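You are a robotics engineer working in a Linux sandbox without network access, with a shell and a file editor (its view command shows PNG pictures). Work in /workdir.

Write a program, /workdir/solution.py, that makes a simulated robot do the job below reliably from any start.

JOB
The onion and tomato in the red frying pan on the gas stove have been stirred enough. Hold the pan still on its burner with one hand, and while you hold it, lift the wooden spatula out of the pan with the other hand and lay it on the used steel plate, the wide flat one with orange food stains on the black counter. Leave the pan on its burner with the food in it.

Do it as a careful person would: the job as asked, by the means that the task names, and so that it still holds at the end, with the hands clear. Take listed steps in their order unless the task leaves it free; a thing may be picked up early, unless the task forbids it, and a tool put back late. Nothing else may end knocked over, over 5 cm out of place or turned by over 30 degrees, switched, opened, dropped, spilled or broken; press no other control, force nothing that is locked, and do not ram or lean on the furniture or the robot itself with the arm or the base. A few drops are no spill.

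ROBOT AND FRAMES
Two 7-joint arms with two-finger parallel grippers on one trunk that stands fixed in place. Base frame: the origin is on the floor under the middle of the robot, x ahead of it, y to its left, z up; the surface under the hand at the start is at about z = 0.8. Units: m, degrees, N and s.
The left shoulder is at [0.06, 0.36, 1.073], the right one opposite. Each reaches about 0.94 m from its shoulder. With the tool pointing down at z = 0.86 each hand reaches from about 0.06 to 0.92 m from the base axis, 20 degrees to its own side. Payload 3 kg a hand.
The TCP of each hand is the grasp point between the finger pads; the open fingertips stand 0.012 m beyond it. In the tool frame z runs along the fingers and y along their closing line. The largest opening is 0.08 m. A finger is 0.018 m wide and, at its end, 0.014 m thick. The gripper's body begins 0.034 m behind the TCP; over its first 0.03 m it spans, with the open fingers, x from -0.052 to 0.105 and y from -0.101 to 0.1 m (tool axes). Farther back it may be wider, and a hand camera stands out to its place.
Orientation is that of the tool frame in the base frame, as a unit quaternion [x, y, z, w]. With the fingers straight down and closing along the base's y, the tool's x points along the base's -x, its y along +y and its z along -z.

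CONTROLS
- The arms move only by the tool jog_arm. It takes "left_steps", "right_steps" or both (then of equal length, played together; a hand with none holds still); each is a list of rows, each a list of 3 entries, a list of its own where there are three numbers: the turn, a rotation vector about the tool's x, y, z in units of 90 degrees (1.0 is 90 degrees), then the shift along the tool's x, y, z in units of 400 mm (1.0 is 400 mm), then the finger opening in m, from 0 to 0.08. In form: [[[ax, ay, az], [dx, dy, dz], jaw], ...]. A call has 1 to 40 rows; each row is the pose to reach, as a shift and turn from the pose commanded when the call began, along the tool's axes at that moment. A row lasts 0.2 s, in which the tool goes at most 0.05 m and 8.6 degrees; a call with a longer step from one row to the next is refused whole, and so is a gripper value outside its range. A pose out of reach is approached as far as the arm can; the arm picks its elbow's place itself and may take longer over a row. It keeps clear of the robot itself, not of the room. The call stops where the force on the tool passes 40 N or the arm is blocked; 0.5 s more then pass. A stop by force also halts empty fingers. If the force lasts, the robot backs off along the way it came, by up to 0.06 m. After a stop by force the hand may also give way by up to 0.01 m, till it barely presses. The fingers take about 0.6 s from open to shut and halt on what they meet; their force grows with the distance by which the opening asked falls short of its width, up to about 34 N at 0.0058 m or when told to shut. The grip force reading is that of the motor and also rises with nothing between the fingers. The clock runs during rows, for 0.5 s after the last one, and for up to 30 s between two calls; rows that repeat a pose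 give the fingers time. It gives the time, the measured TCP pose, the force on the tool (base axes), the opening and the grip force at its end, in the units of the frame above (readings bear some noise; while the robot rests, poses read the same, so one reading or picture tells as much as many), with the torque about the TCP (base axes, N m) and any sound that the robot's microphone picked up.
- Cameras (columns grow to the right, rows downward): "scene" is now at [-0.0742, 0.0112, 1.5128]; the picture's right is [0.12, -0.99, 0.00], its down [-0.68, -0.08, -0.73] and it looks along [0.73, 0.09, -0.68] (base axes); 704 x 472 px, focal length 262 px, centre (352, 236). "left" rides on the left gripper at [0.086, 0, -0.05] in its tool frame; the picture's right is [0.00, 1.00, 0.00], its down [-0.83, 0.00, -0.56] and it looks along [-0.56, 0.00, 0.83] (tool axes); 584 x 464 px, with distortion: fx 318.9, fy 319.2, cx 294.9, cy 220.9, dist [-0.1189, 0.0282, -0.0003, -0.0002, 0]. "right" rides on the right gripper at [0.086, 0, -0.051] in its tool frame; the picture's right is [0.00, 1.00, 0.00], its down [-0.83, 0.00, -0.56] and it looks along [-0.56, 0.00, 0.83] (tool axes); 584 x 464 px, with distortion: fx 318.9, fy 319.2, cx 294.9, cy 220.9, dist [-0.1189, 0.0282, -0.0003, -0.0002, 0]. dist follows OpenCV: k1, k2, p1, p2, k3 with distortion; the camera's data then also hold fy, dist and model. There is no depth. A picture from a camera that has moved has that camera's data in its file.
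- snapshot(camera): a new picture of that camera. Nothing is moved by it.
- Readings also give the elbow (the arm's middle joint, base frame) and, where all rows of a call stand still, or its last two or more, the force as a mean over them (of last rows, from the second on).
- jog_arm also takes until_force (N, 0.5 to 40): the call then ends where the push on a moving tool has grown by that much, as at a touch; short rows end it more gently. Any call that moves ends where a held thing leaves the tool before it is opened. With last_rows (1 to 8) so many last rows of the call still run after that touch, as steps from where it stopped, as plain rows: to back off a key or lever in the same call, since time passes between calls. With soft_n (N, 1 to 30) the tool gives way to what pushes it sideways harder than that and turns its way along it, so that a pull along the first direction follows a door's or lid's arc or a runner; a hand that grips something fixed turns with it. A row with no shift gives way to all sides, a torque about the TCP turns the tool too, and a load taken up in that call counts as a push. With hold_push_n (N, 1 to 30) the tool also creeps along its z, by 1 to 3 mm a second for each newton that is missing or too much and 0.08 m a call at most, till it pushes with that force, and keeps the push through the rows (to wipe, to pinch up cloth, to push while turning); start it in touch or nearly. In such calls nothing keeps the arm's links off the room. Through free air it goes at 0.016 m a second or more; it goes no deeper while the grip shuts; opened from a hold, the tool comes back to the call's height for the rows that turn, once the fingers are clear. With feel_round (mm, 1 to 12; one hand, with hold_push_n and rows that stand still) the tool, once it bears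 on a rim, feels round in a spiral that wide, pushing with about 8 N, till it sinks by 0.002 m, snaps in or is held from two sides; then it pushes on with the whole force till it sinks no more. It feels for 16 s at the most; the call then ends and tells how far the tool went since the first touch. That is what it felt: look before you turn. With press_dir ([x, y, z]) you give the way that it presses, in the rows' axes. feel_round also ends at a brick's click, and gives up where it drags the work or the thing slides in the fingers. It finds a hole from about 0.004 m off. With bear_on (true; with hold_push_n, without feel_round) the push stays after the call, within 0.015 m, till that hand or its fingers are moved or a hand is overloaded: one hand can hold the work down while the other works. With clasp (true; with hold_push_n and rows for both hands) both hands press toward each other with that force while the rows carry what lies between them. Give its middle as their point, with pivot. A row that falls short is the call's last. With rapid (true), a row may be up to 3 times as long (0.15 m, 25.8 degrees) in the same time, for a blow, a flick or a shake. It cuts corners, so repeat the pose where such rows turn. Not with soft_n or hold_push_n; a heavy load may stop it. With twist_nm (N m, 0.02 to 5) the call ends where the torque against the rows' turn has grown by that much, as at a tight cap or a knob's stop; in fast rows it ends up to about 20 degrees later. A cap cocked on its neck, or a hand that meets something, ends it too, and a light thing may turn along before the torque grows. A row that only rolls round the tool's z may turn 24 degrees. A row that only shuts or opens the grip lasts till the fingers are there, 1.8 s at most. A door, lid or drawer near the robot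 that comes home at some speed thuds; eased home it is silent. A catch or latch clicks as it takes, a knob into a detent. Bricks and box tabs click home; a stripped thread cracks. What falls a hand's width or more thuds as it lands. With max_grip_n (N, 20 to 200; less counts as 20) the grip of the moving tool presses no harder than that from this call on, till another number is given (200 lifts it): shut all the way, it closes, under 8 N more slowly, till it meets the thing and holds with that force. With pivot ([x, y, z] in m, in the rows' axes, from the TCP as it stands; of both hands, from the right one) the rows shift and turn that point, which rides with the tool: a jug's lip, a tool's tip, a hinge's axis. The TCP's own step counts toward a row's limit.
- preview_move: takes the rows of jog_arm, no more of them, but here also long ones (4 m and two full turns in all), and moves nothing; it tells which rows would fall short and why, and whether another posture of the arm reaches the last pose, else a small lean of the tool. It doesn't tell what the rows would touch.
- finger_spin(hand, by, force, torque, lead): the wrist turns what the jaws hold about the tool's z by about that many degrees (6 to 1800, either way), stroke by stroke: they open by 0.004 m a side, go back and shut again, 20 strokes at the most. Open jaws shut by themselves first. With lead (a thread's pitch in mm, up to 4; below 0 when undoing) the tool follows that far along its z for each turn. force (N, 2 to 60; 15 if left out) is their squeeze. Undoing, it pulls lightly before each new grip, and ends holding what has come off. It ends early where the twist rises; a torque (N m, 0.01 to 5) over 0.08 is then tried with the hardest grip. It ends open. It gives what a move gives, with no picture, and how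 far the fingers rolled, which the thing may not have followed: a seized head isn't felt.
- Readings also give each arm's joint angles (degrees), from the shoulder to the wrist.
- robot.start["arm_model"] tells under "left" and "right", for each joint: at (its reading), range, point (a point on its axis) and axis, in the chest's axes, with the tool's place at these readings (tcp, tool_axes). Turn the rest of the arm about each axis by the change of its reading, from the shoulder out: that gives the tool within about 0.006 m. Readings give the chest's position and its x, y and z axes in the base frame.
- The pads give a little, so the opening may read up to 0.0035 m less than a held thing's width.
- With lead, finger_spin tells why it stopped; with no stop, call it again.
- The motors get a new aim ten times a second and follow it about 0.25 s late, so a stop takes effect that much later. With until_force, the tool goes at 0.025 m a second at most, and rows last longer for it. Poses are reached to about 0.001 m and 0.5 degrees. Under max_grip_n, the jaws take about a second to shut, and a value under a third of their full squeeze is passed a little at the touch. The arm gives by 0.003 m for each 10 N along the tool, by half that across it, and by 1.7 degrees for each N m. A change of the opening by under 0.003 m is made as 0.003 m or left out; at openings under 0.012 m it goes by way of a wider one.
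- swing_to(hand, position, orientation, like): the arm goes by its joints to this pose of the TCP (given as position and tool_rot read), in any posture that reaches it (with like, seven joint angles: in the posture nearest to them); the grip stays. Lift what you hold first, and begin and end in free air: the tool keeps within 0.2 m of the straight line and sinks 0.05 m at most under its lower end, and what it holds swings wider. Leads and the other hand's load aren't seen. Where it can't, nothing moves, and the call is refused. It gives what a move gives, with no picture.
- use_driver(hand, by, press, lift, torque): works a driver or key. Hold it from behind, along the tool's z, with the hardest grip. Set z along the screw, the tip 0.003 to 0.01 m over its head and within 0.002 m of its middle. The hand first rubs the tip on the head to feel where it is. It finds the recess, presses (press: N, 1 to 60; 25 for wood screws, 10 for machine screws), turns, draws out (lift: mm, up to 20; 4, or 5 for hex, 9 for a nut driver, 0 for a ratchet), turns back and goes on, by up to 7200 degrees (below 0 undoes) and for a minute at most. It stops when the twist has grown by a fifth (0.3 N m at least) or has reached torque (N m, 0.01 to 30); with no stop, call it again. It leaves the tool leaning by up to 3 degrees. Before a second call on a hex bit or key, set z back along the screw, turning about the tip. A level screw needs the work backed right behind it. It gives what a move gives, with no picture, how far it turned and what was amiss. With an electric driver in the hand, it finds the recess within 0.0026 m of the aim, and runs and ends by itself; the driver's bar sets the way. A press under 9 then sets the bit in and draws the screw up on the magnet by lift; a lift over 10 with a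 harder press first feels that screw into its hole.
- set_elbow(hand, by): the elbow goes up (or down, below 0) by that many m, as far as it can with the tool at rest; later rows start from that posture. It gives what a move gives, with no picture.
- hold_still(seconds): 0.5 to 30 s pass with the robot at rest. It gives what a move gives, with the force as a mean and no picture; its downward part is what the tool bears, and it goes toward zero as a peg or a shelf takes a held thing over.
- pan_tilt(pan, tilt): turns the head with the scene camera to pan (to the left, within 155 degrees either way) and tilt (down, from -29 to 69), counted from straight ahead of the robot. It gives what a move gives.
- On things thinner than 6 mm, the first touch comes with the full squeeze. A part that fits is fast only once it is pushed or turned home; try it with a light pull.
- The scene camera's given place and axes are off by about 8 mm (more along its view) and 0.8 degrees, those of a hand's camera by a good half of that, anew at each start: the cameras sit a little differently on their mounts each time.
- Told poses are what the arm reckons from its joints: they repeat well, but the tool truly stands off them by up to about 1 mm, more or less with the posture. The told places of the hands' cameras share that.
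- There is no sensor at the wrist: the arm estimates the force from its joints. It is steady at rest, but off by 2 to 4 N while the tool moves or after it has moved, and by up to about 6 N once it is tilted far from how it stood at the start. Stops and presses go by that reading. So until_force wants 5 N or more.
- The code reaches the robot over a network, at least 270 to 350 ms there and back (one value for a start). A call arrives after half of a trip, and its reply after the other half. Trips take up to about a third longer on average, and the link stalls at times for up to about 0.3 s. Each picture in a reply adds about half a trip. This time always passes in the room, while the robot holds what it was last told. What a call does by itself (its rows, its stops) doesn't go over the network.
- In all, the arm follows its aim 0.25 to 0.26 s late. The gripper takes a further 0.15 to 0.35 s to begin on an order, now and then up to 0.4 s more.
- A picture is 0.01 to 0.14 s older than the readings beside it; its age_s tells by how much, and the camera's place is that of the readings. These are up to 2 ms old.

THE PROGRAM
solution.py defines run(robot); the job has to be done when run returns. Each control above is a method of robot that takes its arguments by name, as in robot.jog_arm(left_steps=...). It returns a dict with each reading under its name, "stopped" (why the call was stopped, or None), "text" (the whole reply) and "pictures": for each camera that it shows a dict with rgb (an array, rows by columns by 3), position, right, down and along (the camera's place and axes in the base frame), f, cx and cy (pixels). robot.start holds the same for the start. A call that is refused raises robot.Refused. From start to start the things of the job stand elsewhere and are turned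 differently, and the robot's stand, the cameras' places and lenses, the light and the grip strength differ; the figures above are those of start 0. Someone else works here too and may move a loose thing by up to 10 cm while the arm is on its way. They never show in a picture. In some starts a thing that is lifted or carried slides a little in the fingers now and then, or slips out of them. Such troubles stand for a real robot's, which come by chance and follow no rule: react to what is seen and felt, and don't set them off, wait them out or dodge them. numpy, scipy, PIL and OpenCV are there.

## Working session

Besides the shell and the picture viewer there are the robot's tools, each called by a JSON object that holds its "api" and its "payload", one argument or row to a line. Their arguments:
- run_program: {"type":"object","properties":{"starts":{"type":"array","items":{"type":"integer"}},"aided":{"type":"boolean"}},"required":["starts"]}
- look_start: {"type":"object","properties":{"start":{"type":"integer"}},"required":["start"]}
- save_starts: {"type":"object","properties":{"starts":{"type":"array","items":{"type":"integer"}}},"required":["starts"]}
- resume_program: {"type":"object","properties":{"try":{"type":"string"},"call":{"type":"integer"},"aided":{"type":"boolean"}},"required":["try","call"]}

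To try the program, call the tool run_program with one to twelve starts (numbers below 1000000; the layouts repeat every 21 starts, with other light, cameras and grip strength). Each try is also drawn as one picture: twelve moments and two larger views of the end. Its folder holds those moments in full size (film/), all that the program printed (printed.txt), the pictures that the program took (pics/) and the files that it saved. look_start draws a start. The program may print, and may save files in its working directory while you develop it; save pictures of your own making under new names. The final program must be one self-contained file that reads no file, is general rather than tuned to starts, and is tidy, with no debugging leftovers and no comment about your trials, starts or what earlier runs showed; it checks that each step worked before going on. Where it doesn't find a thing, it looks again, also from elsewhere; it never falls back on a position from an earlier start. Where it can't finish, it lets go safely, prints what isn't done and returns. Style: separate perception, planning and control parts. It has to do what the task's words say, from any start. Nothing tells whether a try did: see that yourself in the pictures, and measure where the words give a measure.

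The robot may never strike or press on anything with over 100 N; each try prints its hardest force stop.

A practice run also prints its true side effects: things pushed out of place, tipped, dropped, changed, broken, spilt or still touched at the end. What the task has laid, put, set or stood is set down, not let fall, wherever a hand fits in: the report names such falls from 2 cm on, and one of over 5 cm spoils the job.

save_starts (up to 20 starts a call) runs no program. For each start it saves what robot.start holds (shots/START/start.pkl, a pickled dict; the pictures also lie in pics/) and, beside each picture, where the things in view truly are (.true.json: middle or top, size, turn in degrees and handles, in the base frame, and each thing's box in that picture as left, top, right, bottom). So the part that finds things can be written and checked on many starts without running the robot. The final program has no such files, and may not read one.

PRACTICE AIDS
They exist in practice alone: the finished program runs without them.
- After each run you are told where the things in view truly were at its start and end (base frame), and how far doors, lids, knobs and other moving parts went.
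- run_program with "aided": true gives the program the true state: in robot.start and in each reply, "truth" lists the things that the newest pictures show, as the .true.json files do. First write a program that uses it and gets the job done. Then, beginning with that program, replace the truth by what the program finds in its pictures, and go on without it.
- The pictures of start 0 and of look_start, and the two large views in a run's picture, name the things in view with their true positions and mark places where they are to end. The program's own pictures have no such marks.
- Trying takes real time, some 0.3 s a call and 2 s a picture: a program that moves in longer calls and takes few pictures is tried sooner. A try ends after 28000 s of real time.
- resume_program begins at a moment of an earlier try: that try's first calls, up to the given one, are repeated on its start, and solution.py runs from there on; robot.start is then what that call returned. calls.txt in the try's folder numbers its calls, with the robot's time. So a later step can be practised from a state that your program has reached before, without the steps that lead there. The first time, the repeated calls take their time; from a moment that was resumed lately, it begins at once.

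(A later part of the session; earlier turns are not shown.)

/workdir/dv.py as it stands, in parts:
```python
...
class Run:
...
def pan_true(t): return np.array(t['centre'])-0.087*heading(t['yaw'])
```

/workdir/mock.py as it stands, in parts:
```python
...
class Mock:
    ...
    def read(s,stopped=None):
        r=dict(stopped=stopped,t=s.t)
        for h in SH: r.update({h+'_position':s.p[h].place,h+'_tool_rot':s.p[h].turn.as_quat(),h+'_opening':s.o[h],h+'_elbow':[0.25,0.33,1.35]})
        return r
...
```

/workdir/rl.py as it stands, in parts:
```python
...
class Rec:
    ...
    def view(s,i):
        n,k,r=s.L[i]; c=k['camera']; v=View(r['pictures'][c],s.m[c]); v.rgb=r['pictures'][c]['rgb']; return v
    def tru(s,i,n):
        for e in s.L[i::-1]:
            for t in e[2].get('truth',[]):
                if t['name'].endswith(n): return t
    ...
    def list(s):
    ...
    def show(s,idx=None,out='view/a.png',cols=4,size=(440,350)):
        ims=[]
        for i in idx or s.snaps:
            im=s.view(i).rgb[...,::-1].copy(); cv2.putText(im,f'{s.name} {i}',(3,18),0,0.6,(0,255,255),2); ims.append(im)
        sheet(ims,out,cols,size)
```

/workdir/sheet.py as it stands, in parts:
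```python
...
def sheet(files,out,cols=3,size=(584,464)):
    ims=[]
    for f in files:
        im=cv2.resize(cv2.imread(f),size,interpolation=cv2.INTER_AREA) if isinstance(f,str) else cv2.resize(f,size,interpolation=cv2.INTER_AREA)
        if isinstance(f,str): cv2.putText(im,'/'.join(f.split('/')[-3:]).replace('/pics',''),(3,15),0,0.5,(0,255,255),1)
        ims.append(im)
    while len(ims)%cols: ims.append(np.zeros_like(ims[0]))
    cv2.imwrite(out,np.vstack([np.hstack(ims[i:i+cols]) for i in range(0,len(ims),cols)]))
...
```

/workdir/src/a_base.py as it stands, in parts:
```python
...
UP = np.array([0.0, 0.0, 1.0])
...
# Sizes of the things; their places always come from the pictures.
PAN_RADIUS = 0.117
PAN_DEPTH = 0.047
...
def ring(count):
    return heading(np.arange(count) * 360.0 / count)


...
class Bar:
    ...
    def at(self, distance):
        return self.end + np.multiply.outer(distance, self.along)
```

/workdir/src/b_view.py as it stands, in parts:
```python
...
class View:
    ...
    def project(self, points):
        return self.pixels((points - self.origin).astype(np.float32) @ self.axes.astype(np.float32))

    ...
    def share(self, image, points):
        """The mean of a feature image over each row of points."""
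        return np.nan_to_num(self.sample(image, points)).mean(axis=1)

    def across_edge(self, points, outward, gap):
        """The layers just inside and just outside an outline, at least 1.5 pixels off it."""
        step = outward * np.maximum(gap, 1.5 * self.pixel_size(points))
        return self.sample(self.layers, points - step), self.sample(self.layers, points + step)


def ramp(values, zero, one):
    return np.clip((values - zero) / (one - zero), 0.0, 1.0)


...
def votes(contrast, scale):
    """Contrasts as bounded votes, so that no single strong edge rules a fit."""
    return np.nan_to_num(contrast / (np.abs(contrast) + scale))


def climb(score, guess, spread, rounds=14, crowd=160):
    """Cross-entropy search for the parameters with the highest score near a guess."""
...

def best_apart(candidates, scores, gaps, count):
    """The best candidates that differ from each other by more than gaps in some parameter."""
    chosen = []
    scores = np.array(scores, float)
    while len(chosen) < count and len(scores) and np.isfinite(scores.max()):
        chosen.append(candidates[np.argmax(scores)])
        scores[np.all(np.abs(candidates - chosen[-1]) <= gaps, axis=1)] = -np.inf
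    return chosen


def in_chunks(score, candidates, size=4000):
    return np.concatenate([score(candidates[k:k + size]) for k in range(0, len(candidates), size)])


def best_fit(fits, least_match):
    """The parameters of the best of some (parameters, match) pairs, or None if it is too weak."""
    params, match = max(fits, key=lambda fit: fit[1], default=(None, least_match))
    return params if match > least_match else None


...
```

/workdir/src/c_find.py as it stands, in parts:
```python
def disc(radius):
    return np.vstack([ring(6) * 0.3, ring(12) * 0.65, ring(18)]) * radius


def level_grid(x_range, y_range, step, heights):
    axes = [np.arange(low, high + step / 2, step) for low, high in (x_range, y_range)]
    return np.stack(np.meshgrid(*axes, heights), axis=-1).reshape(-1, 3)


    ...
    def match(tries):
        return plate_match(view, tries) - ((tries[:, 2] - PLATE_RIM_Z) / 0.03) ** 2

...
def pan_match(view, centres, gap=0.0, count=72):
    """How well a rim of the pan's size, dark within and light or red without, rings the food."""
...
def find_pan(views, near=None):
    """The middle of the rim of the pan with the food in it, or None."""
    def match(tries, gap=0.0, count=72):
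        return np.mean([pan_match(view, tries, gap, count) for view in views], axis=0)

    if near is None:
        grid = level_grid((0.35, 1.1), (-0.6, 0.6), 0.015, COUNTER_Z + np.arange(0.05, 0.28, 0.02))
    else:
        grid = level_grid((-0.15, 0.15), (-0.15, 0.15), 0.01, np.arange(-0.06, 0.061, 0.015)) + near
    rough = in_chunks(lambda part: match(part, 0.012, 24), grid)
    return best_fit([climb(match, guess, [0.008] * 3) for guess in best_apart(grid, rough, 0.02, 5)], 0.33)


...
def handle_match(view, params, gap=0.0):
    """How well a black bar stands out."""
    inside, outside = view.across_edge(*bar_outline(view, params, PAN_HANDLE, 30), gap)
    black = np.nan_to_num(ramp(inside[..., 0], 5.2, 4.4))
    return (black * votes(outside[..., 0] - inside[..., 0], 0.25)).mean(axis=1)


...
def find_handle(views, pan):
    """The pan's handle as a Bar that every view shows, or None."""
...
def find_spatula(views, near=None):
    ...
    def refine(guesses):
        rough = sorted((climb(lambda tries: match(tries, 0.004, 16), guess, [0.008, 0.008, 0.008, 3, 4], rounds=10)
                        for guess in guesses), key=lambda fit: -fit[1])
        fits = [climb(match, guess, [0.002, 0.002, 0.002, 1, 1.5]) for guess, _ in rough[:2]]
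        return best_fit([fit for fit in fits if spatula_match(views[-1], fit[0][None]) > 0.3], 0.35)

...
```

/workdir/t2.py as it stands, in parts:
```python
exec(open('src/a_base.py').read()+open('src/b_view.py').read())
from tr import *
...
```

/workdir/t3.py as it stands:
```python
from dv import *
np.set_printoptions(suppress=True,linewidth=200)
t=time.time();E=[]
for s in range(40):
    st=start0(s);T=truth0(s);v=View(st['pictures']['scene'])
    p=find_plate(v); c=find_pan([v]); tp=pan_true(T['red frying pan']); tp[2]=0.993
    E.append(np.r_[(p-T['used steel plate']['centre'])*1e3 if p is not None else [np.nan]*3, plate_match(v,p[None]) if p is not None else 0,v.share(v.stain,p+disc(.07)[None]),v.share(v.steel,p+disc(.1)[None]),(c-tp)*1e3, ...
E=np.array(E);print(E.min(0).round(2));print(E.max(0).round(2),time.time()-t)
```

View /workdir/view/a.png

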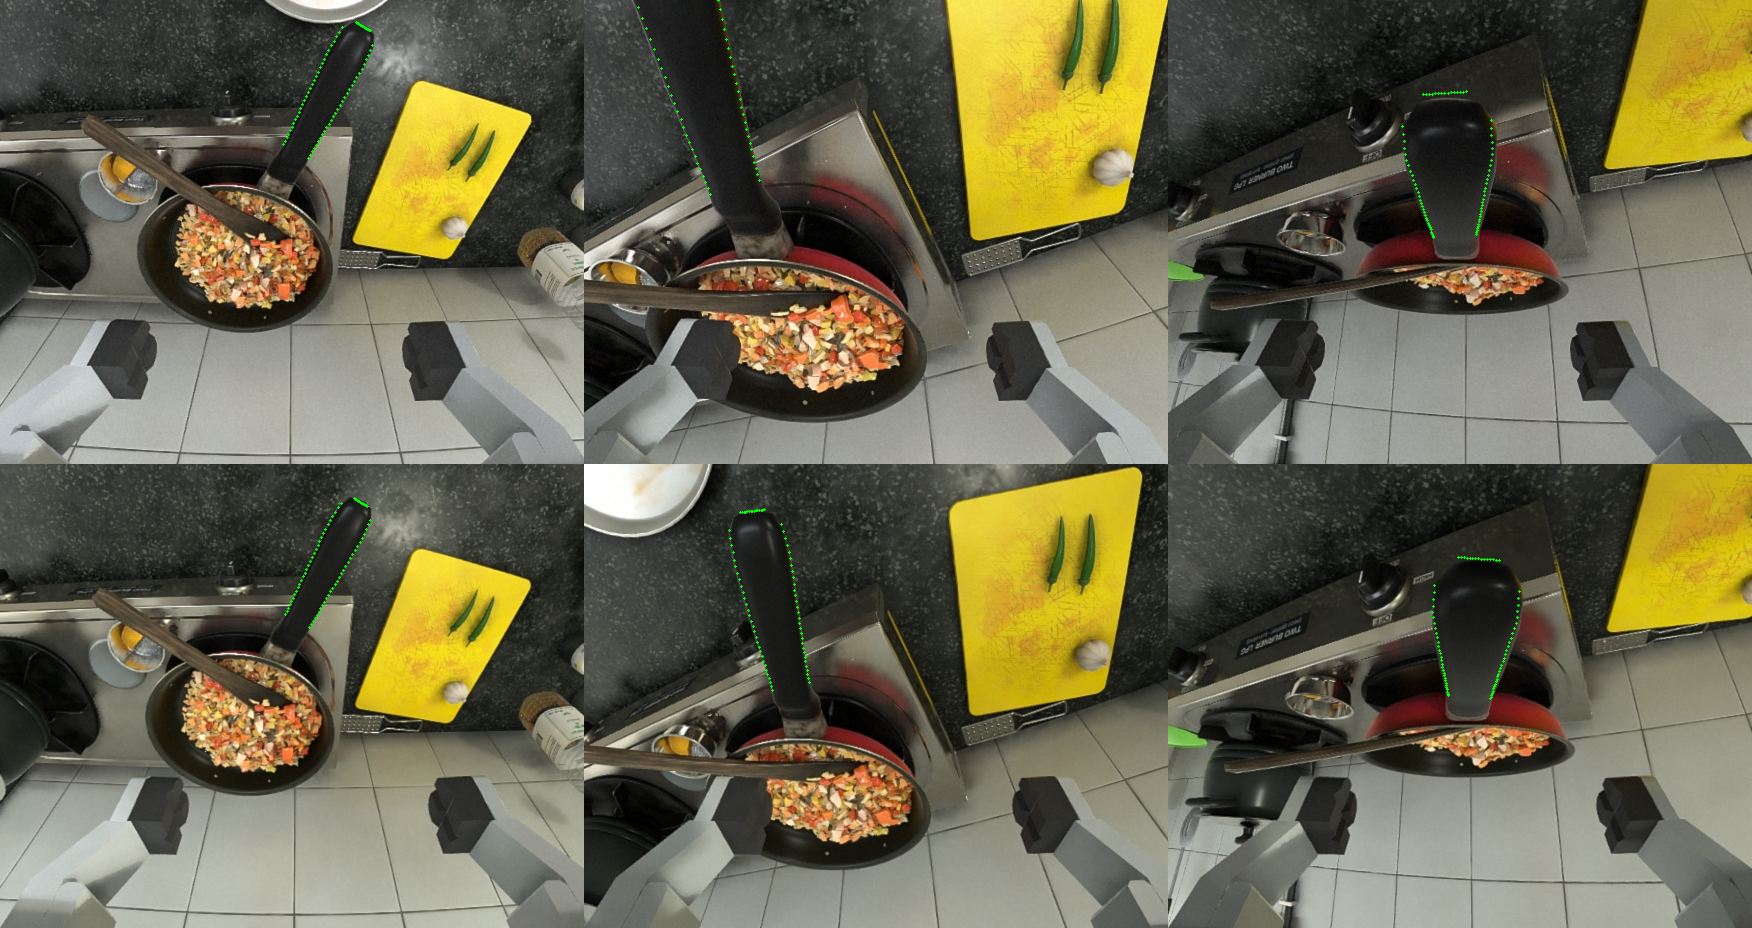

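View /workdir/runs/007_start23/film.png

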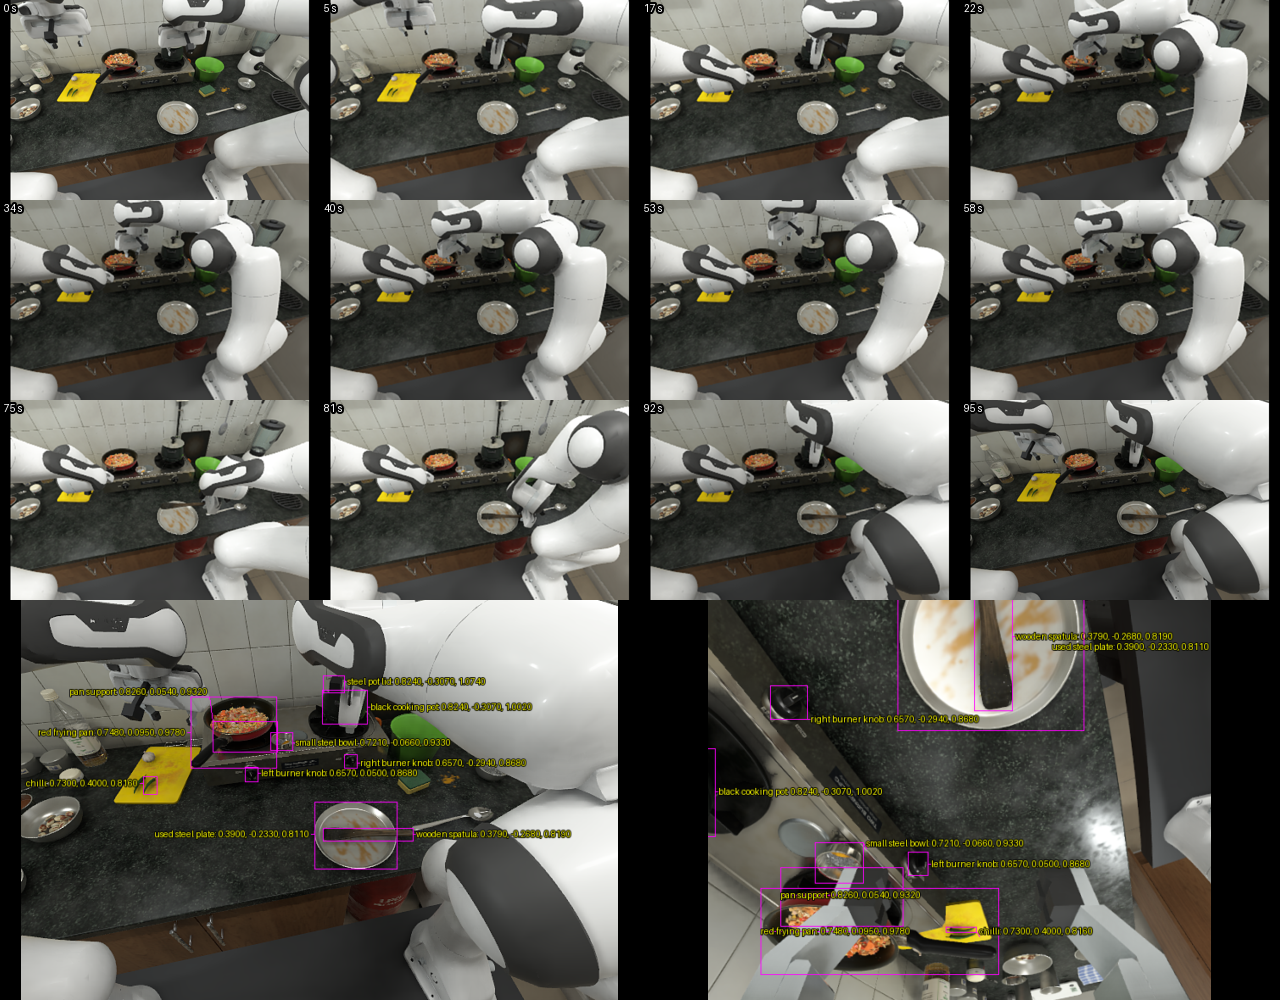

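```bash
cd /workdir; ls -ld --time-style=full-iso runs/007*; ls -l --time-style=full-iso runs/007_start23 runs/007_start1 | head -30; python -c "
from rl import *
for n in ['007_start4','007_start12']: print(n); Rec(n).list()
Rec('007_start4').show()
"
```

```text
drwxr-xr-x 4 agent agent 4096 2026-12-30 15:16:00.264545220 +0000 runs/007_start1
drwxr-xr-x 4 agent agent 4096 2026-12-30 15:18:35.184551755 +0000 runs/007_start12
drwxr-xr-x 4 agent agent 4096 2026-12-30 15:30:11.928581142 +0000 runs/007_start23
drwxr-xr-x 4 agent agent 4096 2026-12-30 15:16:00.772545242 +0000 runs/007_start28
drwxr-xr-x 4 agent agent 4096 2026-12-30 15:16:53.088547448 +0000 runs/007_start4
drwxr-xr-x 4 agent agent 4096 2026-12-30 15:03:24.976513363 +0000 runs/007_start5
runs/007_start1:
total 11500
-rw-r--r-- 1 agent agent      599 1970-01-01 00:00:00.000000000 +0000 calls.txt
drwxr-xr-x 2 agent agent     4096 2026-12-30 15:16:00.256545220 +0000 film
-rw-r--r-- 1 agent agent  1628980 1970-01-01 00:00:00.000000000 +0000 film.png
-rw-r--r-- 1 agent agent 10081578 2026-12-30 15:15:50.257021151 +0000 log.pkl
drwxr-xr-x 2 agent agent     4096 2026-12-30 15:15:50.066876265 +0000 pics
-rw-r--r-- 1 agent agent       64 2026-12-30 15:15:50.252544798 +0000 printed.txt
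-rw-r--r-- 1 agent agent    43970 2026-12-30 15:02:11.582656740 +0000 solution.py

runs/007_start23:
total 16412
-rw-r--r-- 1 agent agent     1124 1970-01-01 00:00:00.000000000 +0000 calls.txt
drwxr-xr-x 2 agent agent     4096 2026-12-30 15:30:11.920581142 +0000 film
-rw-r--r-- 1 agent agent  1654477 1970-01-01 00:00:00.000000000 +0000 film.png
-rw-r--r-- 1 agent agent 15088643 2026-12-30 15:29:59.412580614 +0000 log.pkl
drwxr-xr-x 2 agent agent     4096 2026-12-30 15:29:59.237110448 +0000 pics
-rw-r--r-- 1 agent agent      776 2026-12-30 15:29:59.404580614 +0000 printed.txt
-rw-r--r-- 1 agent agent    43970 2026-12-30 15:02:11.962899252 +0000 solution.py
007_start4
1 3.4 right 9 [0.4968, -0.1562, 1.1697] 65 0.08 0.1 [0.2, -0.4, 1.7]  
2 5.6 left 7 [0.7059, 0.1835, 1.2139] 0 0.08 0.2 [-0.5, -0.3, 0.0]  
3    snap left (array([ 0.678,  0.011,  1.038, 39.   , 19.   ]), array([-0.275, -0.016,  0.045, 20.849]))
4 8.0 left 4 [0.7054, 0.2673, 1.1204] -26 0.08 0.0 [-0.3, -1.2, 1.3]  
5    snap left (array([ 0.678,  0.011,  1.038, 39.   , 19.   ]), array([-0.275, -0.017,  0.045, 20.869]))
6 10.6 left 4 [0.6411, 0.2206, 1.0682] -25 0.08 0.0 [-1.0, -0.1, -0.6]  
7    snap left (array([ 0.678,  0.011,  1.038, 39.   , 19.   ]), array([-0.275, -0.016,  0.045, 20.869]))
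8 12.8 left 3 [0.6406, 0.2202, 1.0265] -25 0.08 0.0 [-0.6, 0.2, -0.4]  
9 14.8 left 6 [0.6402, 0.2199, 1.0] -25 0.08 0.1 [-0.5, 0.8, 0.0] 7.0 
10 17.0 left 3 [0.6402, 0.22, 1.0004] -25 0.0296 41.4 [-0.8, 1.1, 0.4]  
11 20.0 right 7 [0.7229, -0.0508, 1.1745] 38 0.08 0.1 [-0.1, -0.2, 1.8]  
12    snap right (array([ 0.678,  0.011,  1.037, 39.   , 19.   ]), array([-0.048, -0.076,  0.129, 19.17 ]))
13    preview_move every row is in reach
14 22.7 right 4 [0.6949, 0.0273, 1.0858] 39 0.08 0.0 [-0.2, -0.2, 1.1]  
15    snap right (array([ 0.678,  0.011,  1.037, 39.   , 19.   ]), array([ 0.006,  0.002,  0.054, 19.038]))
16 24.7 right 3 [0.6959, 0.0259, 1.0559] 40 0.055 0.1 [-0.2, -0.5, 0.6]  
17 26.9 right 7 [0.6956, 0.0266, 1.026] 39 0.055 0.1 [-0.6, -0.9, 0.3] 7.0 
18 29.1 right 3 [0.6955, 0.0267, 1.0259] 39 0.0195 40.8 [-0.5, -1.1, 0.3]  
19 32.4 right 12 [0.7149, 0.0202, 1.0941] 39 0.0195 41.1 [0.5, 0.4, 0.2]  
20    preview_move every row is in reach
21 37.4 right 19 [0.3487, -0.0191, 0.9345] 60 0.0195 40.9 [1.6, -1.8, 2.4]  
22    snap right (array([ 0.336, -0.041,  0.936, 60.   ,  3.597]), array([ 0.026, -0.   , -0.   , 17.28 ]))
23 39.6 right 4 [0.3474, -0.0227, 0.8582] 60 0.0195 41.0 [0.8, -1.0, 1.0]  
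24    snap right (array([ 0.335, -0.044,  0.86 , 60.   ,  3.549]), array([ 0.025, -0.   , -0.   , 17.215]))
25 42.5 right 7 [0.3482, -0.0223, 0.8281] 60 0.0195 40.6 [1.3, -0.2, 2.5] 7.0 
26 44.4 right 3 [0.3484, -0.0223, 0.8272] 60 0.0554 0.1 [0.2, -0.2, 2.8]  
27 45.8 right 3 [0.3477, -0.0231, 0.8772] 60 0.0554 0.0 [1.6, -0.6, -0.7]  
28 47.2 right 3 [0.3581, -0.0061, 0.9882] 60 0.0554 0.0 [1.4, -0.1, 0.5]  
29    snap right (array([ 0.337, -0.045,  0.83 , 61.   ,  5.   ]), array([0.031, 0.   , 0.161, 5.06 ]))
30 50.3 right 7 [0.4944, -0.1588, 1.1705] 65 0.0554 0.1 [1.6, -0.5, 2.5]  
31 52.3 left 3 [0.64, 0.2191, 1.0007] -25 0.0796 0.1 [-0.4, -0.5, 0.2]  
32 54.7 left 8 [0.6082, 0.2356, 1.1514] -26 0.0796 0.1 [-0.8, -0.2, -0.5]  
33    snap left (array([ 0.337, -0.045,  0.83 , 61.   ,  5.   ]), array([-0.052, -0.193,  0.337,  4.7  ]))
007_start12
1 3.5 right 9 [0.3798, -0.2069, 1.1695] 65 0.0799 0.1 [0.0, 0.5, 0.7]  
2 4.8 left 2 [0.5895, 0.1342, 1.2252] 0 0.0799 0.0 [0.2, 0.3, 1.8]  
3    snap left (array([ 0.578, -0.039,  1.038, 39.   , 19.   ]), array([-0.289, -0.005,  0.041, 21.002]))
4 7.1 left 4 [0.657, 0.198, 1.0954] -25 0.0799 0.0 [-0.6, -0.4, 1.0]  
5    snap left (array([ 0.578, -0.039,  1.038, 39.   , 19.   ]), array([-0.288, -0.006,  0.041, 21.002]))
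6 10.1 left 4 [0.5417, 0.1683, 1.0707] -25 0.0799 0.0 [-0.5, 1.4, 0.0]  
7    snap left (array([ 0.578, -0.039,  1.038, 39.   , 19.   ]), array([-0.288, -0.005,  0.041, 20.859]))
8 12.5 left 4 [0.5419, 0.1681, 1.0253] -25 0.0799 0.0 [1.0, -0.1, 1.7]  
9 14.3 left 5 [0.5426, 0.1688, 1.0013] -25 0.0799 0.1 [-0.2, -0.4, 2.7] 7.0 
10 16.3 left 3 [0.5426, 0.1689, 1.001] -25 0.0299 28.6 [0.1, -0.6, 2.6]  
11 19.3 right 7 [0.6256, -0.1004, 1.176] 37 0.0799 0.1 [-0.9, 0.3, -0.3]  
12    snap right (array([ 0.578, -0.038,  1.037, 39.   , 19.   ]), array([-0.047, -0.079,  0.131, 18.851]))
13    preview_move every row is in reach
14 21.9 right 3 [0.5961, -0.0245, 1.0895] 40 0.0799 0.1 [-0.4, 2.6, 2.2]  
15    snap right (array([ 0.578, -0.038,  1.037, 39.   , 19.   ]), array([ 0.004, -0.001,  0.057, 19.256]))
16 23.9 right 3 [0.5965, -0.0235, 1.0561] 40 0.0551 0.0 [-0.5, -0.1, 2.7]  
17 26.1 right 7 [0.5971, -0.0226, 1.0254] 39 0.0551 0.1 [0.1, -0.1, 1.5] 7.0 
18 28.1 right 3 [0.5971, -0.0225, 1.0258] 39 0.0197 28.6 [0.4, 0.4, 1.3]  
19 31.3 right 12 [0.6188, -0.0299, 1.0861] 39 0.0197 28.8 [0.5, 0.6, 0.4]  
20    preview_move right hand would fall short: row 3 (row 3: joint 2, 4 at its end (1 is at the shoulder); short by 0.
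21    preview_move every row is in reach
22 36.2 right 17 [0.3674, -0.3531, 0.9336] 75 0.0197 29.2 [0.1, 2.5, 2.0]  
23    snap right (array([ 0.361, -0.379,  0.938, 76.   ,  4.   ]), array([ 0.027,  0.   , -0.003, 16.956]))
24 38.4 right 4 [0.3742, -0.3615, 0.8577] 75 0.0197 29.4 [0.3, 0.1, 0.1]  
25    snap right (array([ 0.367, -0.387,  0.862, 75.   ,  4.   ]), array([ 0.027, -0.   , -0.003, 16.932]))
26 41.0 right 6 [0.3753, -0.362, 0.8284] 75 0.0197 28.9 [0.7, 0.8, 2.8] 7.0 
27 42.8 right 3 [0.3753, -0.3619, 0.8285] 75 0.0547 0.1 [0.9, 0.7, 3.5]  
28 44.2 right 3 [0.3751, -0.3622, 0.8783] 75 0.0547 0.0 [0.5, 0.9, -0.8]  
29 45.8 right 3 [0.3788, -0.3427, 0.9882] 75 0.0547 0.1 [-0.2, 0.4, 0.9]  
30    snap right (array([ 0.367, -0.387,  0.83 , 75.   ,  5.   ]), array([0.032, 0.   , 0.161, 5.391]))
31 48.6 right 6 [0.4005, -0.2103, 1.1699] 65 0.0547 0.1 [-2.0, -0.5, -0.1]  
32 50.6 left 3 [0.5422, 0.1688, 1.0011] -25 0.0799 0.1 [-0.6, 0.9, 0.5]  
33 53.0 left 7 [0.511, 0.1834, 1.1516] -25 0.0799 0.1 [0.9, 0.0, 0.2]  
34    snap left (array([ 0.367, -0.387,  0.83 , 75.   ,  5.   ]), array([0.149, 0.013, 0.353, 4.925]))
```

View /workdir/view/a.png

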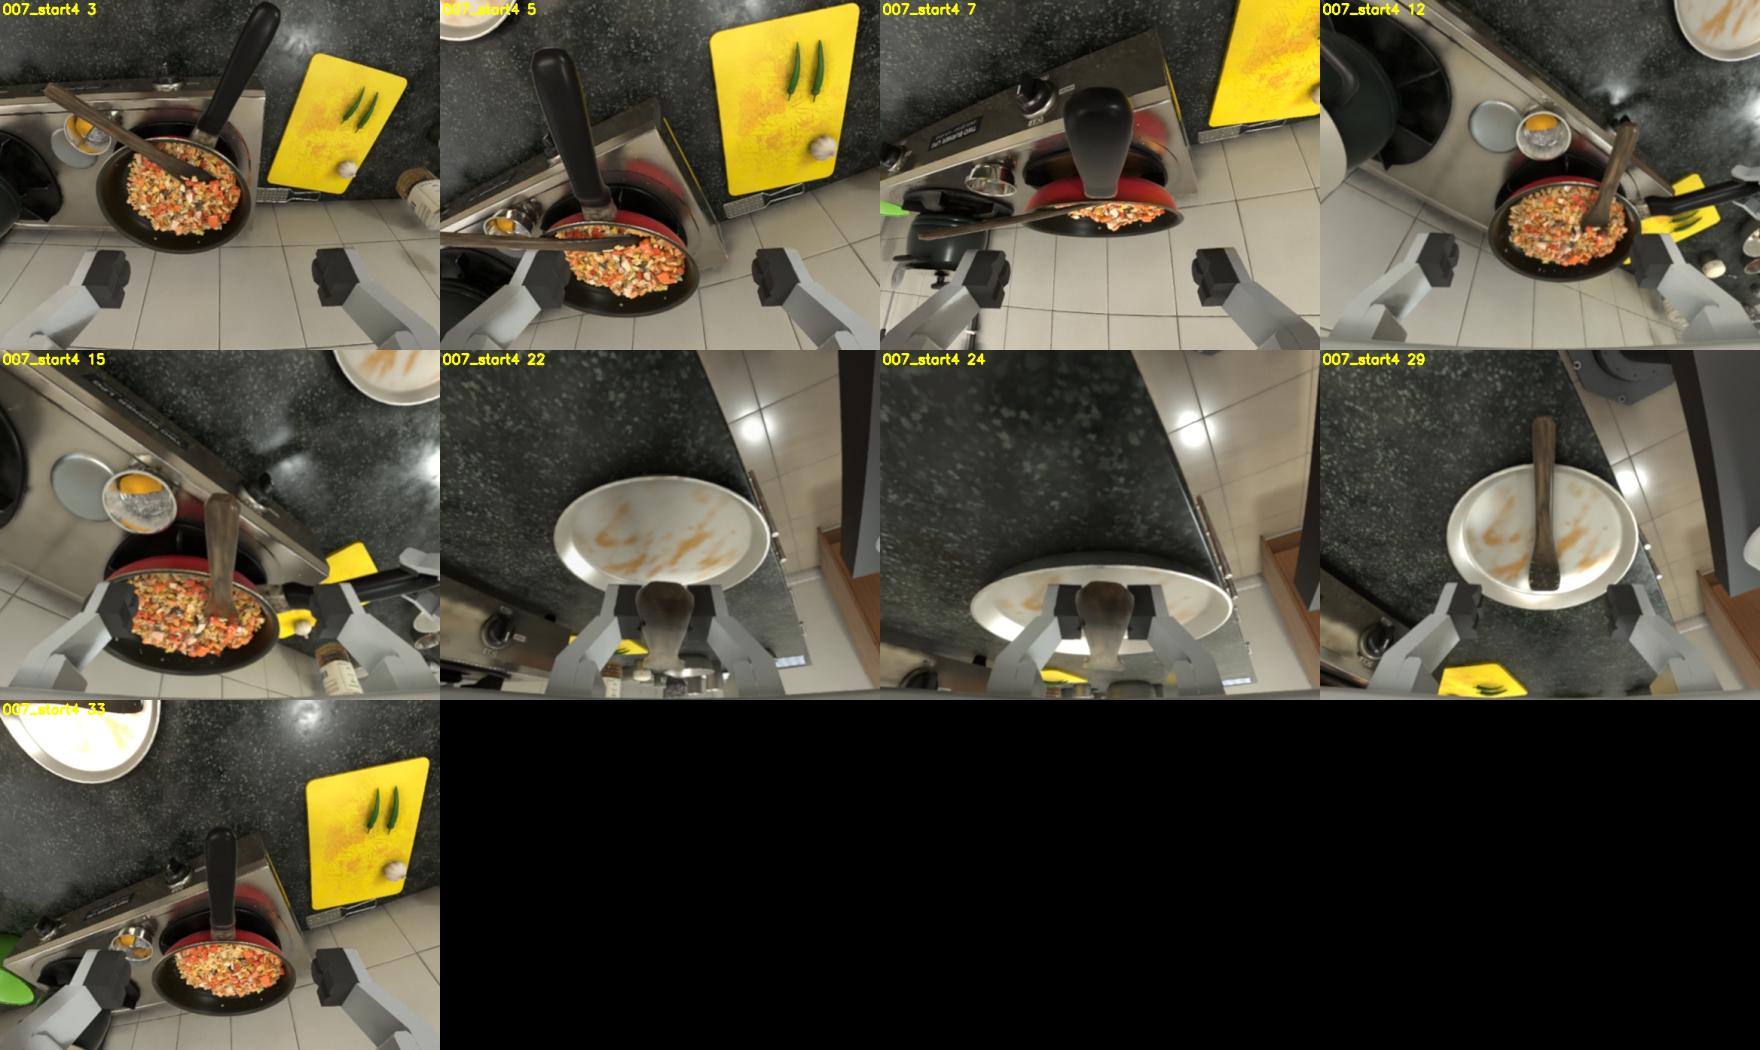

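```bash
cd /workdir; cat > t10.py <<'E'
from rl import *
ims=[]
V=[]
for n in ['007_start5','007_start1','007_start4','007_start12','007_start23','007_start28']:
    r=Rec(n); V.append((n,r.view(r.snaps[0]),r.tru(0,'pan')))
for n in ['006_start2','006_start7','006_start13','006_start19']:
    r=Run(n); V.append((n,r.view('L1'),r.tru('L1','pan')))
for n,v,T in V:
    tp=pan_true(T); tp[2]=0.993; th=np.array(T['handles'][0])
    for d in ([0,0,0],[-0.02,0.01,0.015]):
        c=find_pan([v],tp+d); b=find_handle([v],c)
        print(n,((c-tp)*1e3).round(),pan_match(v,np.array([c,tp])),((b.at(0.071)-th)@np.array([b.along,b.across,UP]).T*1e3).round(),handle_match(v,b.params[None]))
    im=cv2.resize(v.rgb[...,::-1].copy(),None,fx=2,fy=2,interpolation=cv2.INTER_CUBIC)
    for cc,col in ((c,(0,255,255)),(tp,(0,255,0))):
        for q in v.project(cc+0.117*ring(72)): cv2.circle(im,tuple(int(x) for x in q*2+0.5),2,col,-1)
    x,y=(v.project(tp[None])[0]*2).astype(int)
    ims.append(im[y-220:y+220,x-260:x+260])
sheet([ims[k] for k in (0,1,3,5,7,9)],'view/a.png',3,(520,440))
E
python t10.py
```

```text
007_start5 [-6. -2.  4.] [0.632 0.326] [-2. -1.  1.] [0.729]
007_start5 [-6. -2.  4.] [0.632 0.326] [-2. -1.  1.] [0.729]
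007_start1 [-4.  3.  3.] [0.641 0.389] [-2. -0. -0.] [0.728]
007_start1 [-4.  3.  3.] [0.641 0.389] [-2. -0. -0.] [0.728]
007_start4 [-5.  0.  1.] [0.626 0.276] [-2.  0. -2.] [0.733]
007_start4 [-5.  0.  1.] [0.626 0.276] [-2.  0. -2.] [0.733]
007_start12 [ 4. -1. -9.] [0.531 0.461] [ 0.  2. -8.] [0.739]
007_start12 [ 4. -1. -9.] [0.531 0.461] [ 0.  2. -8.] [0.739]
007_start23 [-4.  1.  3.] [0.645 0.384] [-2.  1. -0.] [0.757]
007_start23 [-4.  1.  3.] [0.645 0.384] [-2.  1. -0.] [0.757]
007_start28 [ 3. -3. -7.] [0.479 0.291] [ 1.  1. -7.] [0.722]
007_start28 [ 3. -3. -7.] [0.479 0.291] [ 1.  1. -7.] [0.722]
006_start2 [  3.   1. -12.] [0.523 0.369] [ -2.   2. -11.] [0.731]
006_start2 [  3.   1. -12.] [0.523 0.369] [ -2.   2. -11.] [0.731]
006_start7 [  3.  -3. -12.] [0.526 0.387] [ -0.   2. -10.] [0.676]
006_start7 [  3.  -3. -12.] [0.526 0.387] [ -0.   2. -10.] [0.676]
006_start13 [-5. -1.  5.] [0.628 0.387] [-0.  0.  0.] [0.703]
006_start13 [-5. -1.  5.] [0.628 0.387] [-0.  0.  0.] [0.703]
006_start19 [ 28. -10. -18.] [0.418 0.52 ] [ 30.   2. -18.] [0.56]
006_start19 [ 28. -10. -18.] [0.418 0.52 ] [ 30.   2. -18.] [0.56]
```

View /workdir/view/a.png

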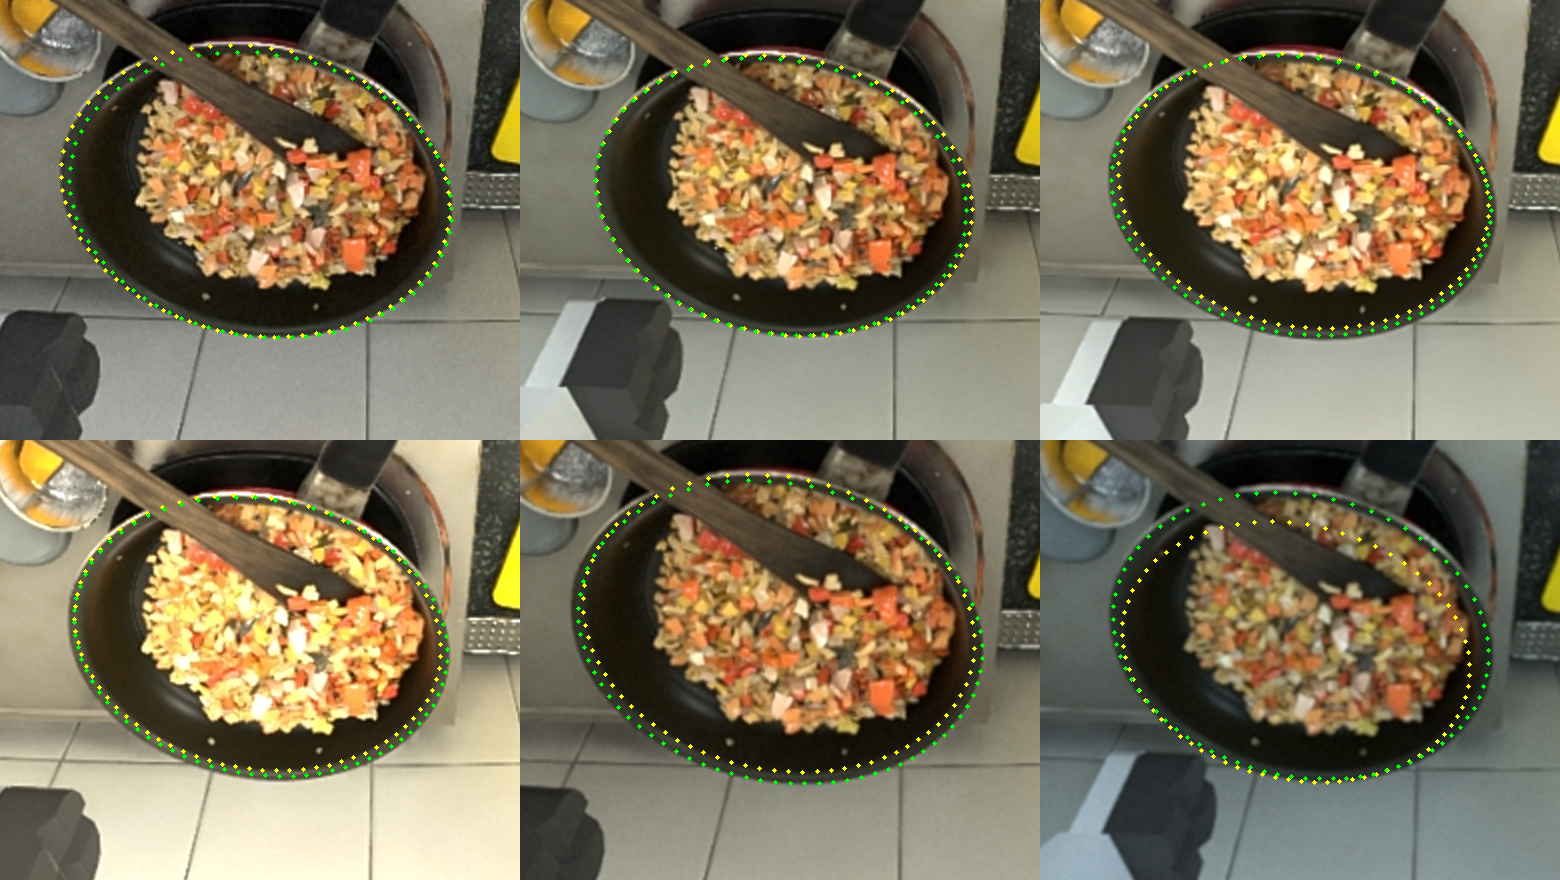

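```bash
cd /workdir; python - <<'E'
s=open('src/b_view.py').read()
s=s.replace('''def best_apart(candidates''','''def coarse_to_fine(coarse, fine, guesses, spread):
    """Climbs a blunt score from every guess, and a sharp one from the two best results."""
    rough = sorted((climb(coarse, guess, spread, rounds=10) for guess in guesses), key=lambda fit: -fit[1])
    return [climb(fine, guess, 0.33 * np.array(spread)) for guess, _ in rough[:2]]


def best_apart(candidates''')
open('src/b_view.py','w').write(s)
s=open('src/c_find.py').read()
s=s.replace('''    rough = in_chunks(lambda part: match(part, 0.012, 24), grid)
    return best_fit([climb(match, guess, [0.008] * 3) for guess in best_apart(grid, rough, 0.02, 5)], 0.33)
''','''    guesses = best_apart(grid, in_chunks(lambda part: match(part, 0.012, 24), grid), 0.02, 8)
    return best_fit(coarse_to_fine(lambda tries: match(tries, 0.005, 48), match, guesses, [0.012] * 3), 0.33)
''')
s=s.replace('''        rough = sorted((climb(lambda tries: match(tries, 0.004, 16), guess, [0.008, 0.008, 0.008, 3, 4], rounds=10)
                        for guess in guesses), key=lambda fit: -fit[1])
        fits = [climb(match, guess, [0.002, 0.002, 0.002, 1, 1.5]) for guess, _ in rough[:2]]
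''','''        fits = coarse_to_fine(lambda tries: match(tries, 0.004, 16), match, guesses, [0.008, 0.008, 0.008, 3, 4])
''')
open('src/c_find.py','w').write(s)
s=open('src/a_base.py').read()
s=s.replace("PAN_RADIUS = 0.117","PAN_RADIUS = 0.119")
open('src/a_base.py','w').write(s)
E
cat > t11.py <<'E'
from rl import *
V=[]
for n in ['007_start5','007_start1','007_start4','007_start12','007_start23','007_start28']:
    r=Rec(n); V.append((n,[r.view(i) for i in r.snaps[:2]],r.view(r.snaps[-1]),r.tru(0,'pan')))
for n in ['006_start2','006_start7','006_start13','006_start19']:
    r=Run(n); V.append((n,[r.view('L1'),r.view('L2')],r.view('E2'),r.tru('L1','pan')))
rng=np.random.default_rng(0)
for n,vs,ve,T in V:
    tp=pan_true(T); tp[2]=0.993; th=np.array(T['handles'][0])
    for views in (vs[:1],vs,[ve]):
        E=[];t=time.time()
        for k in range(5):
            c=find_pan(views,tp+rng.uniform(-.03,.03,3))
            if c is None: E.append([np.nan]*8); continue
            b=find_handle(views,c)
            E.append(np.r_[(c-tp)*1e3,100*np.mean([pan_match(v,c[None]) for v in views]),((b.at(0.071)-th)@np.array([b.along,b.across,UP]).T*1e3) if b else [np.nan]*3,100*min(handle_match(v,b.params[None])[0] for v in views) if b else 0])
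        print(n,len(views),np.min(E,0).round(),np.max(E,0).round(),round((time.time()-t)/5,1))
E
python t11.py; python t3.py
```

```text
007_start5 1 [ -1. -19. -28.  42.  -1.  -0. -26.  54.] [35. -3. -1. 63. 43.  3. -2. 74.] 0.4
007_start5 2 [-1. -2. -2. 54. -1. -0. -2. 42.] [-1. -2. -2. 54. -1. -0. -2. 42.] 0.7
007_start5 1 [-4. -1. -3. 49. nan nan nan  0.] [-3. -0. -3. 49. nan nan nan 28.] 0.3
007_start1 1 [  1.   0. -17.  54.  -2.   0. -15.  56.] [ 9.  2. -2. 64. 10.  2. -3. 74.] 0.3
007_start1 2 [ 1.  2. -2. 58. -1. -0. -1. 61.] [ 1.  2. -2. 58. -1. -0. -1. 61.] 0.6
007_start1 1 [-2.  4. -1. 61.  1.  0. -7. 65.] [-2.  4. -1. 61.  1.  0. -6. 65.] 0.4
007_start4 1 [ -0.  -3. -18.  52.  -2.   1. -15.  56.] [ 7. -1. -3. 63.  8.  2. -4. 74.] 0.3
007_start4 2 [-0. -1. -4. 55. -2. -0. -2. 61.] [-0. -1. -4. 55. -2. -0. -2. 61.] 0.6
007_start4 1 [-4. -1. -3. 61.  1. -1. -8. 61.] [-4. -1. -3. 61.  2. -1. -8. 62.] 0.3
007_start12 1 [ 1.  0.  1. 63. -0.  0. -1. 73.] [ 1.  0.  1. 63. -0.  1. -1. 73.] 0.3
007_start12 2 [ 2.  0. -1. 55. -1. -0.  0. 37.] [ 2.  0. -1. 55. -0. -0.  0. 38.] 0.6
007_start12 1 [-4.  3.  2. 60.  1.  1. -6. 62.] [-4.  3.  2. 60.  1.  1. -5. 62.] 0.4
007_start23 1 [  7.  -3. -17.  55.   8.   2. -14.  58.] [  7.  -3. -17.  55.   8.   2. -14.  58.] 0.3
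007_start23 2 [ 1. -0. -3. 58. -2.  0. -2. 65.] [ 1. -0. -3. 58. -2.  0. -2. 65.] 0.6
007_start23 1 [-4. -1. -2. 63.  1.  0. -7. 67.] [-4. -1. -2. 63.  1.  0. -7. 67.] 0.3
007_start28 1 [  2.  -6. -14.  43.   1.   0. -14.  57.] [24. -3. -1. 52. 24.  2. -2. 72.] 0.3
007_start28 2 [-3. -2.  2. 38. -0. -0. -1. 50.] [-3. -2.  2. 38. -0. -0. -1. 50.] 0.6
007_start28 1 [  6.  -1.  -7.  43.   5.  -1. -10.  64.] [  6.  -1.  -7.  43.   5.  -1. -10.  64.] 0.3
006_start2 1 [-11.  -1. -18.  42.  -3.   1. -15.  57.] [ 8.  2. -2. 63.  9.  3. -4. 73.] 0.3
006_start2 2 [ 1.  1. -2. 57. -1.  0. -1. 58.] [ 1.  1. -2. 57. -1.  0. -1. 59.] 0.6
006_start2 1 [  -3.    2.   -3.   49. -144. -203.   -5.   38.] [  -3.    2.   -3.   49. -142. -202.   -5.   38.] 0.3
006_start7 1 [-10.   0.  -7.  40.  -1.   2.  -7.  67.] [-9.  0. -6. 40. -1.  2. -7. 67.] 0.3
006_start7 2 [-0. -3. -3. 55. -1.  1. -1. 58.] [-0. -3. -3. 55. -1.  1. -1. 58.] 0.6
006_start7 1 [  -3.   -2.   -3.   50. -128. -198.   -2.   35.] [  -3.   -2.   -3.   50. -127. -197.   -1.   35.] 0.3
006_start13 1 [-0. -3.  1. 63.  0.  1. -3. 72.] [-0. -3.  1. 63.  0.  1. -2. 72.] 0.3
006_start13 2 [-1. -4. -1. 48. -0.  0. -0. 53.] [ 0. -2.  1. 53. -0.  0. -0. 53.] 0.7
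006_start13 1 [  -6.    0.    1.   44. -133. -197.   -1.   32.] [  -6.    1.    1.   44. -133. -197.   -1.   32.] 0.3
006_start19 1 [-11.   3.  -3.  41.  -8.  -0.  -3.  54.] [-11.   3.  -2.  41.  -2.   0.   3.  67.] 0.3
006_start19 2 [ 1.  0. -0. 55. -1. -0. -0. 60.] [ 1.  0. -0. 55. -1. -0. -0. 60.] 0.6
006_start19 1 [  -3.    2.   -1.   49. -157. -208.   -8.   51.] [  -3.    2.   -1.   49. -157. -208.   -8.   51.] 0.3
[-22.12 -17.04   8.66   0.68   0.12   0.84 -16.87 -21.47 -33.42   0.58]
[18.68 26.83 14.99  0.81  0.33  0.98 14.92 27.58 18.74  0.65] 21.480077505111694
```

```bash
cd /workdir; cat > t12.py <<'E'
from rl import *
V=[]
for n in ['007_start5','007_start1','007_start4','007_start12','007_start23','007_start28']:
    r=Rec(n); V.append((n,[r.view(i) for i in r.snaps[:2]],r.view(r.snaps[-1]),r.tru(0,'pan')))
for n in ['006_start2','006_start7','006_start13','006_start19']:
    r=Run(n); V.append((n,[r.view('L1'),r.view('L2')],r.view('E2'),r.tru('L1','pan')))
def pm(view, centres, gap, count, mode):
    inside, outside = view.across_edge(centres[:, None] + PAN_RADIUS * ring(count), ring(count), gap)
    change = outside - inside
    if mode==0: rim = np.maximum(votes(change[..., 0], 0.3), votes(change[..., 1], 0.15)).mean(axis=1)
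    if mode==1: rim = (np.maximum(votes(change[..., 0], 0.3), votes(change[..., 1], 0.15))*np.nan_to_num(ramp(inside[...,0],4.9,4.3))).mean(axis=1)
    if mode==2: rim = (np.maximum(votes(change[..., 0], 0.3), 0)*np.nan_to_num(ramp(inside[...,0],4.9,4.3))).mean(axis=1)
    food = view.share(view.food, centres[:, None] + disc(0.05) - 0.5 * PAN_DEPTH * UP)
    return rim * ramp(food, 0.0, 0.3)
def fp(views,near,mode,g,keep,sp):
    def match(tries, gap=0.0, count=72): return np.mean([pm(view, tries, gap, count,mode) for view in views], axis=0)
    grid = level_grid((-0.15, 0.15), (-0.15, 0.15), 0.01, np.arange(-0.06, 0.061, 0.015)) + near
    guesses = best_apart(grid, in_chunks(lambda part: match(part, 0.012, 24), grid), 0.02, 8)
    rough = sorted((climb(lambda t:match(t,g,48), guess, [0.012]*3, rounds=10) for guess in guesses), key=lambda fit: -fit[1])
    return max([climb(match, guess, [sp]*3) for guess, _ in rough[:keep]],key=lambda f:f[1])
for cfg in [(0,0.005,2,0.004),(0,0.005,4,0.008),(0,0.003,2,0.004),(1,0.005,2,0.004),(2,0.005,2,0.004),(1,0.003,2,0.004),(2,0.003,2,0.004)]:
  rng=np.random.default_rng(0); out=[]
  for sel in (0,1,2):
    E=[]
    for n,vs,ve,T in V:
        tp=pan_true(T); tp[2]=0.993
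        for k in range(3):
            c,m=fp([vs[:1],vs,[ve]][sel],tp+rng.uniform(-.03,.03,3),*cfg); E.append([np.linalg.norm(c-tp)*1e3,m*100])
    E=np.array(E); out.append([np.median(E[:,0]),E[:,0].max(),E[:,1].min()])
  print(cfg,np.round(out).tolist())
E
python t12.py
```

```text
(0, 0.005, 2, 0.004) [[11.0, 48.0, 40.0], [3.0, 4.0, 38.0], [5.0, 9.0, 43.0]]
(0, 0.005, 4, 0.008) [[3.0, 16.0, 51.0], [3.0, 4.0, 38.0], [5.0, 9.0, 43.0]]
(0, 0.003, 2, 0.004) [[3.0, 48.0, 42.0], [3.0, 4.0, 38.0], [5.0, 9.0, 43.0]]
(1, 0.005, 2, 0.004) [[19.0, 20.0, 51.0], [4.0, 5.0, 35.0], [7.0, 29.0, 34.0]]
(2, 0.005, 2, 0.004) [[3.0, 16.0, 51.0], [4.0, 24.0, 35.0], [20.0, 38.0, 30.0]]
(1, 0.003, 2, 0.004) [[3.0, 16.0, 51.0], [4.0, 5.0, 35.0], [11.0, 29.0, 34.0]]
(2, 0.003, 2, 0.004) [[3.0, 16.0, 51.0], [4.0, 5.0, 35.0], [20.0, 38.0, 30.0]]
```

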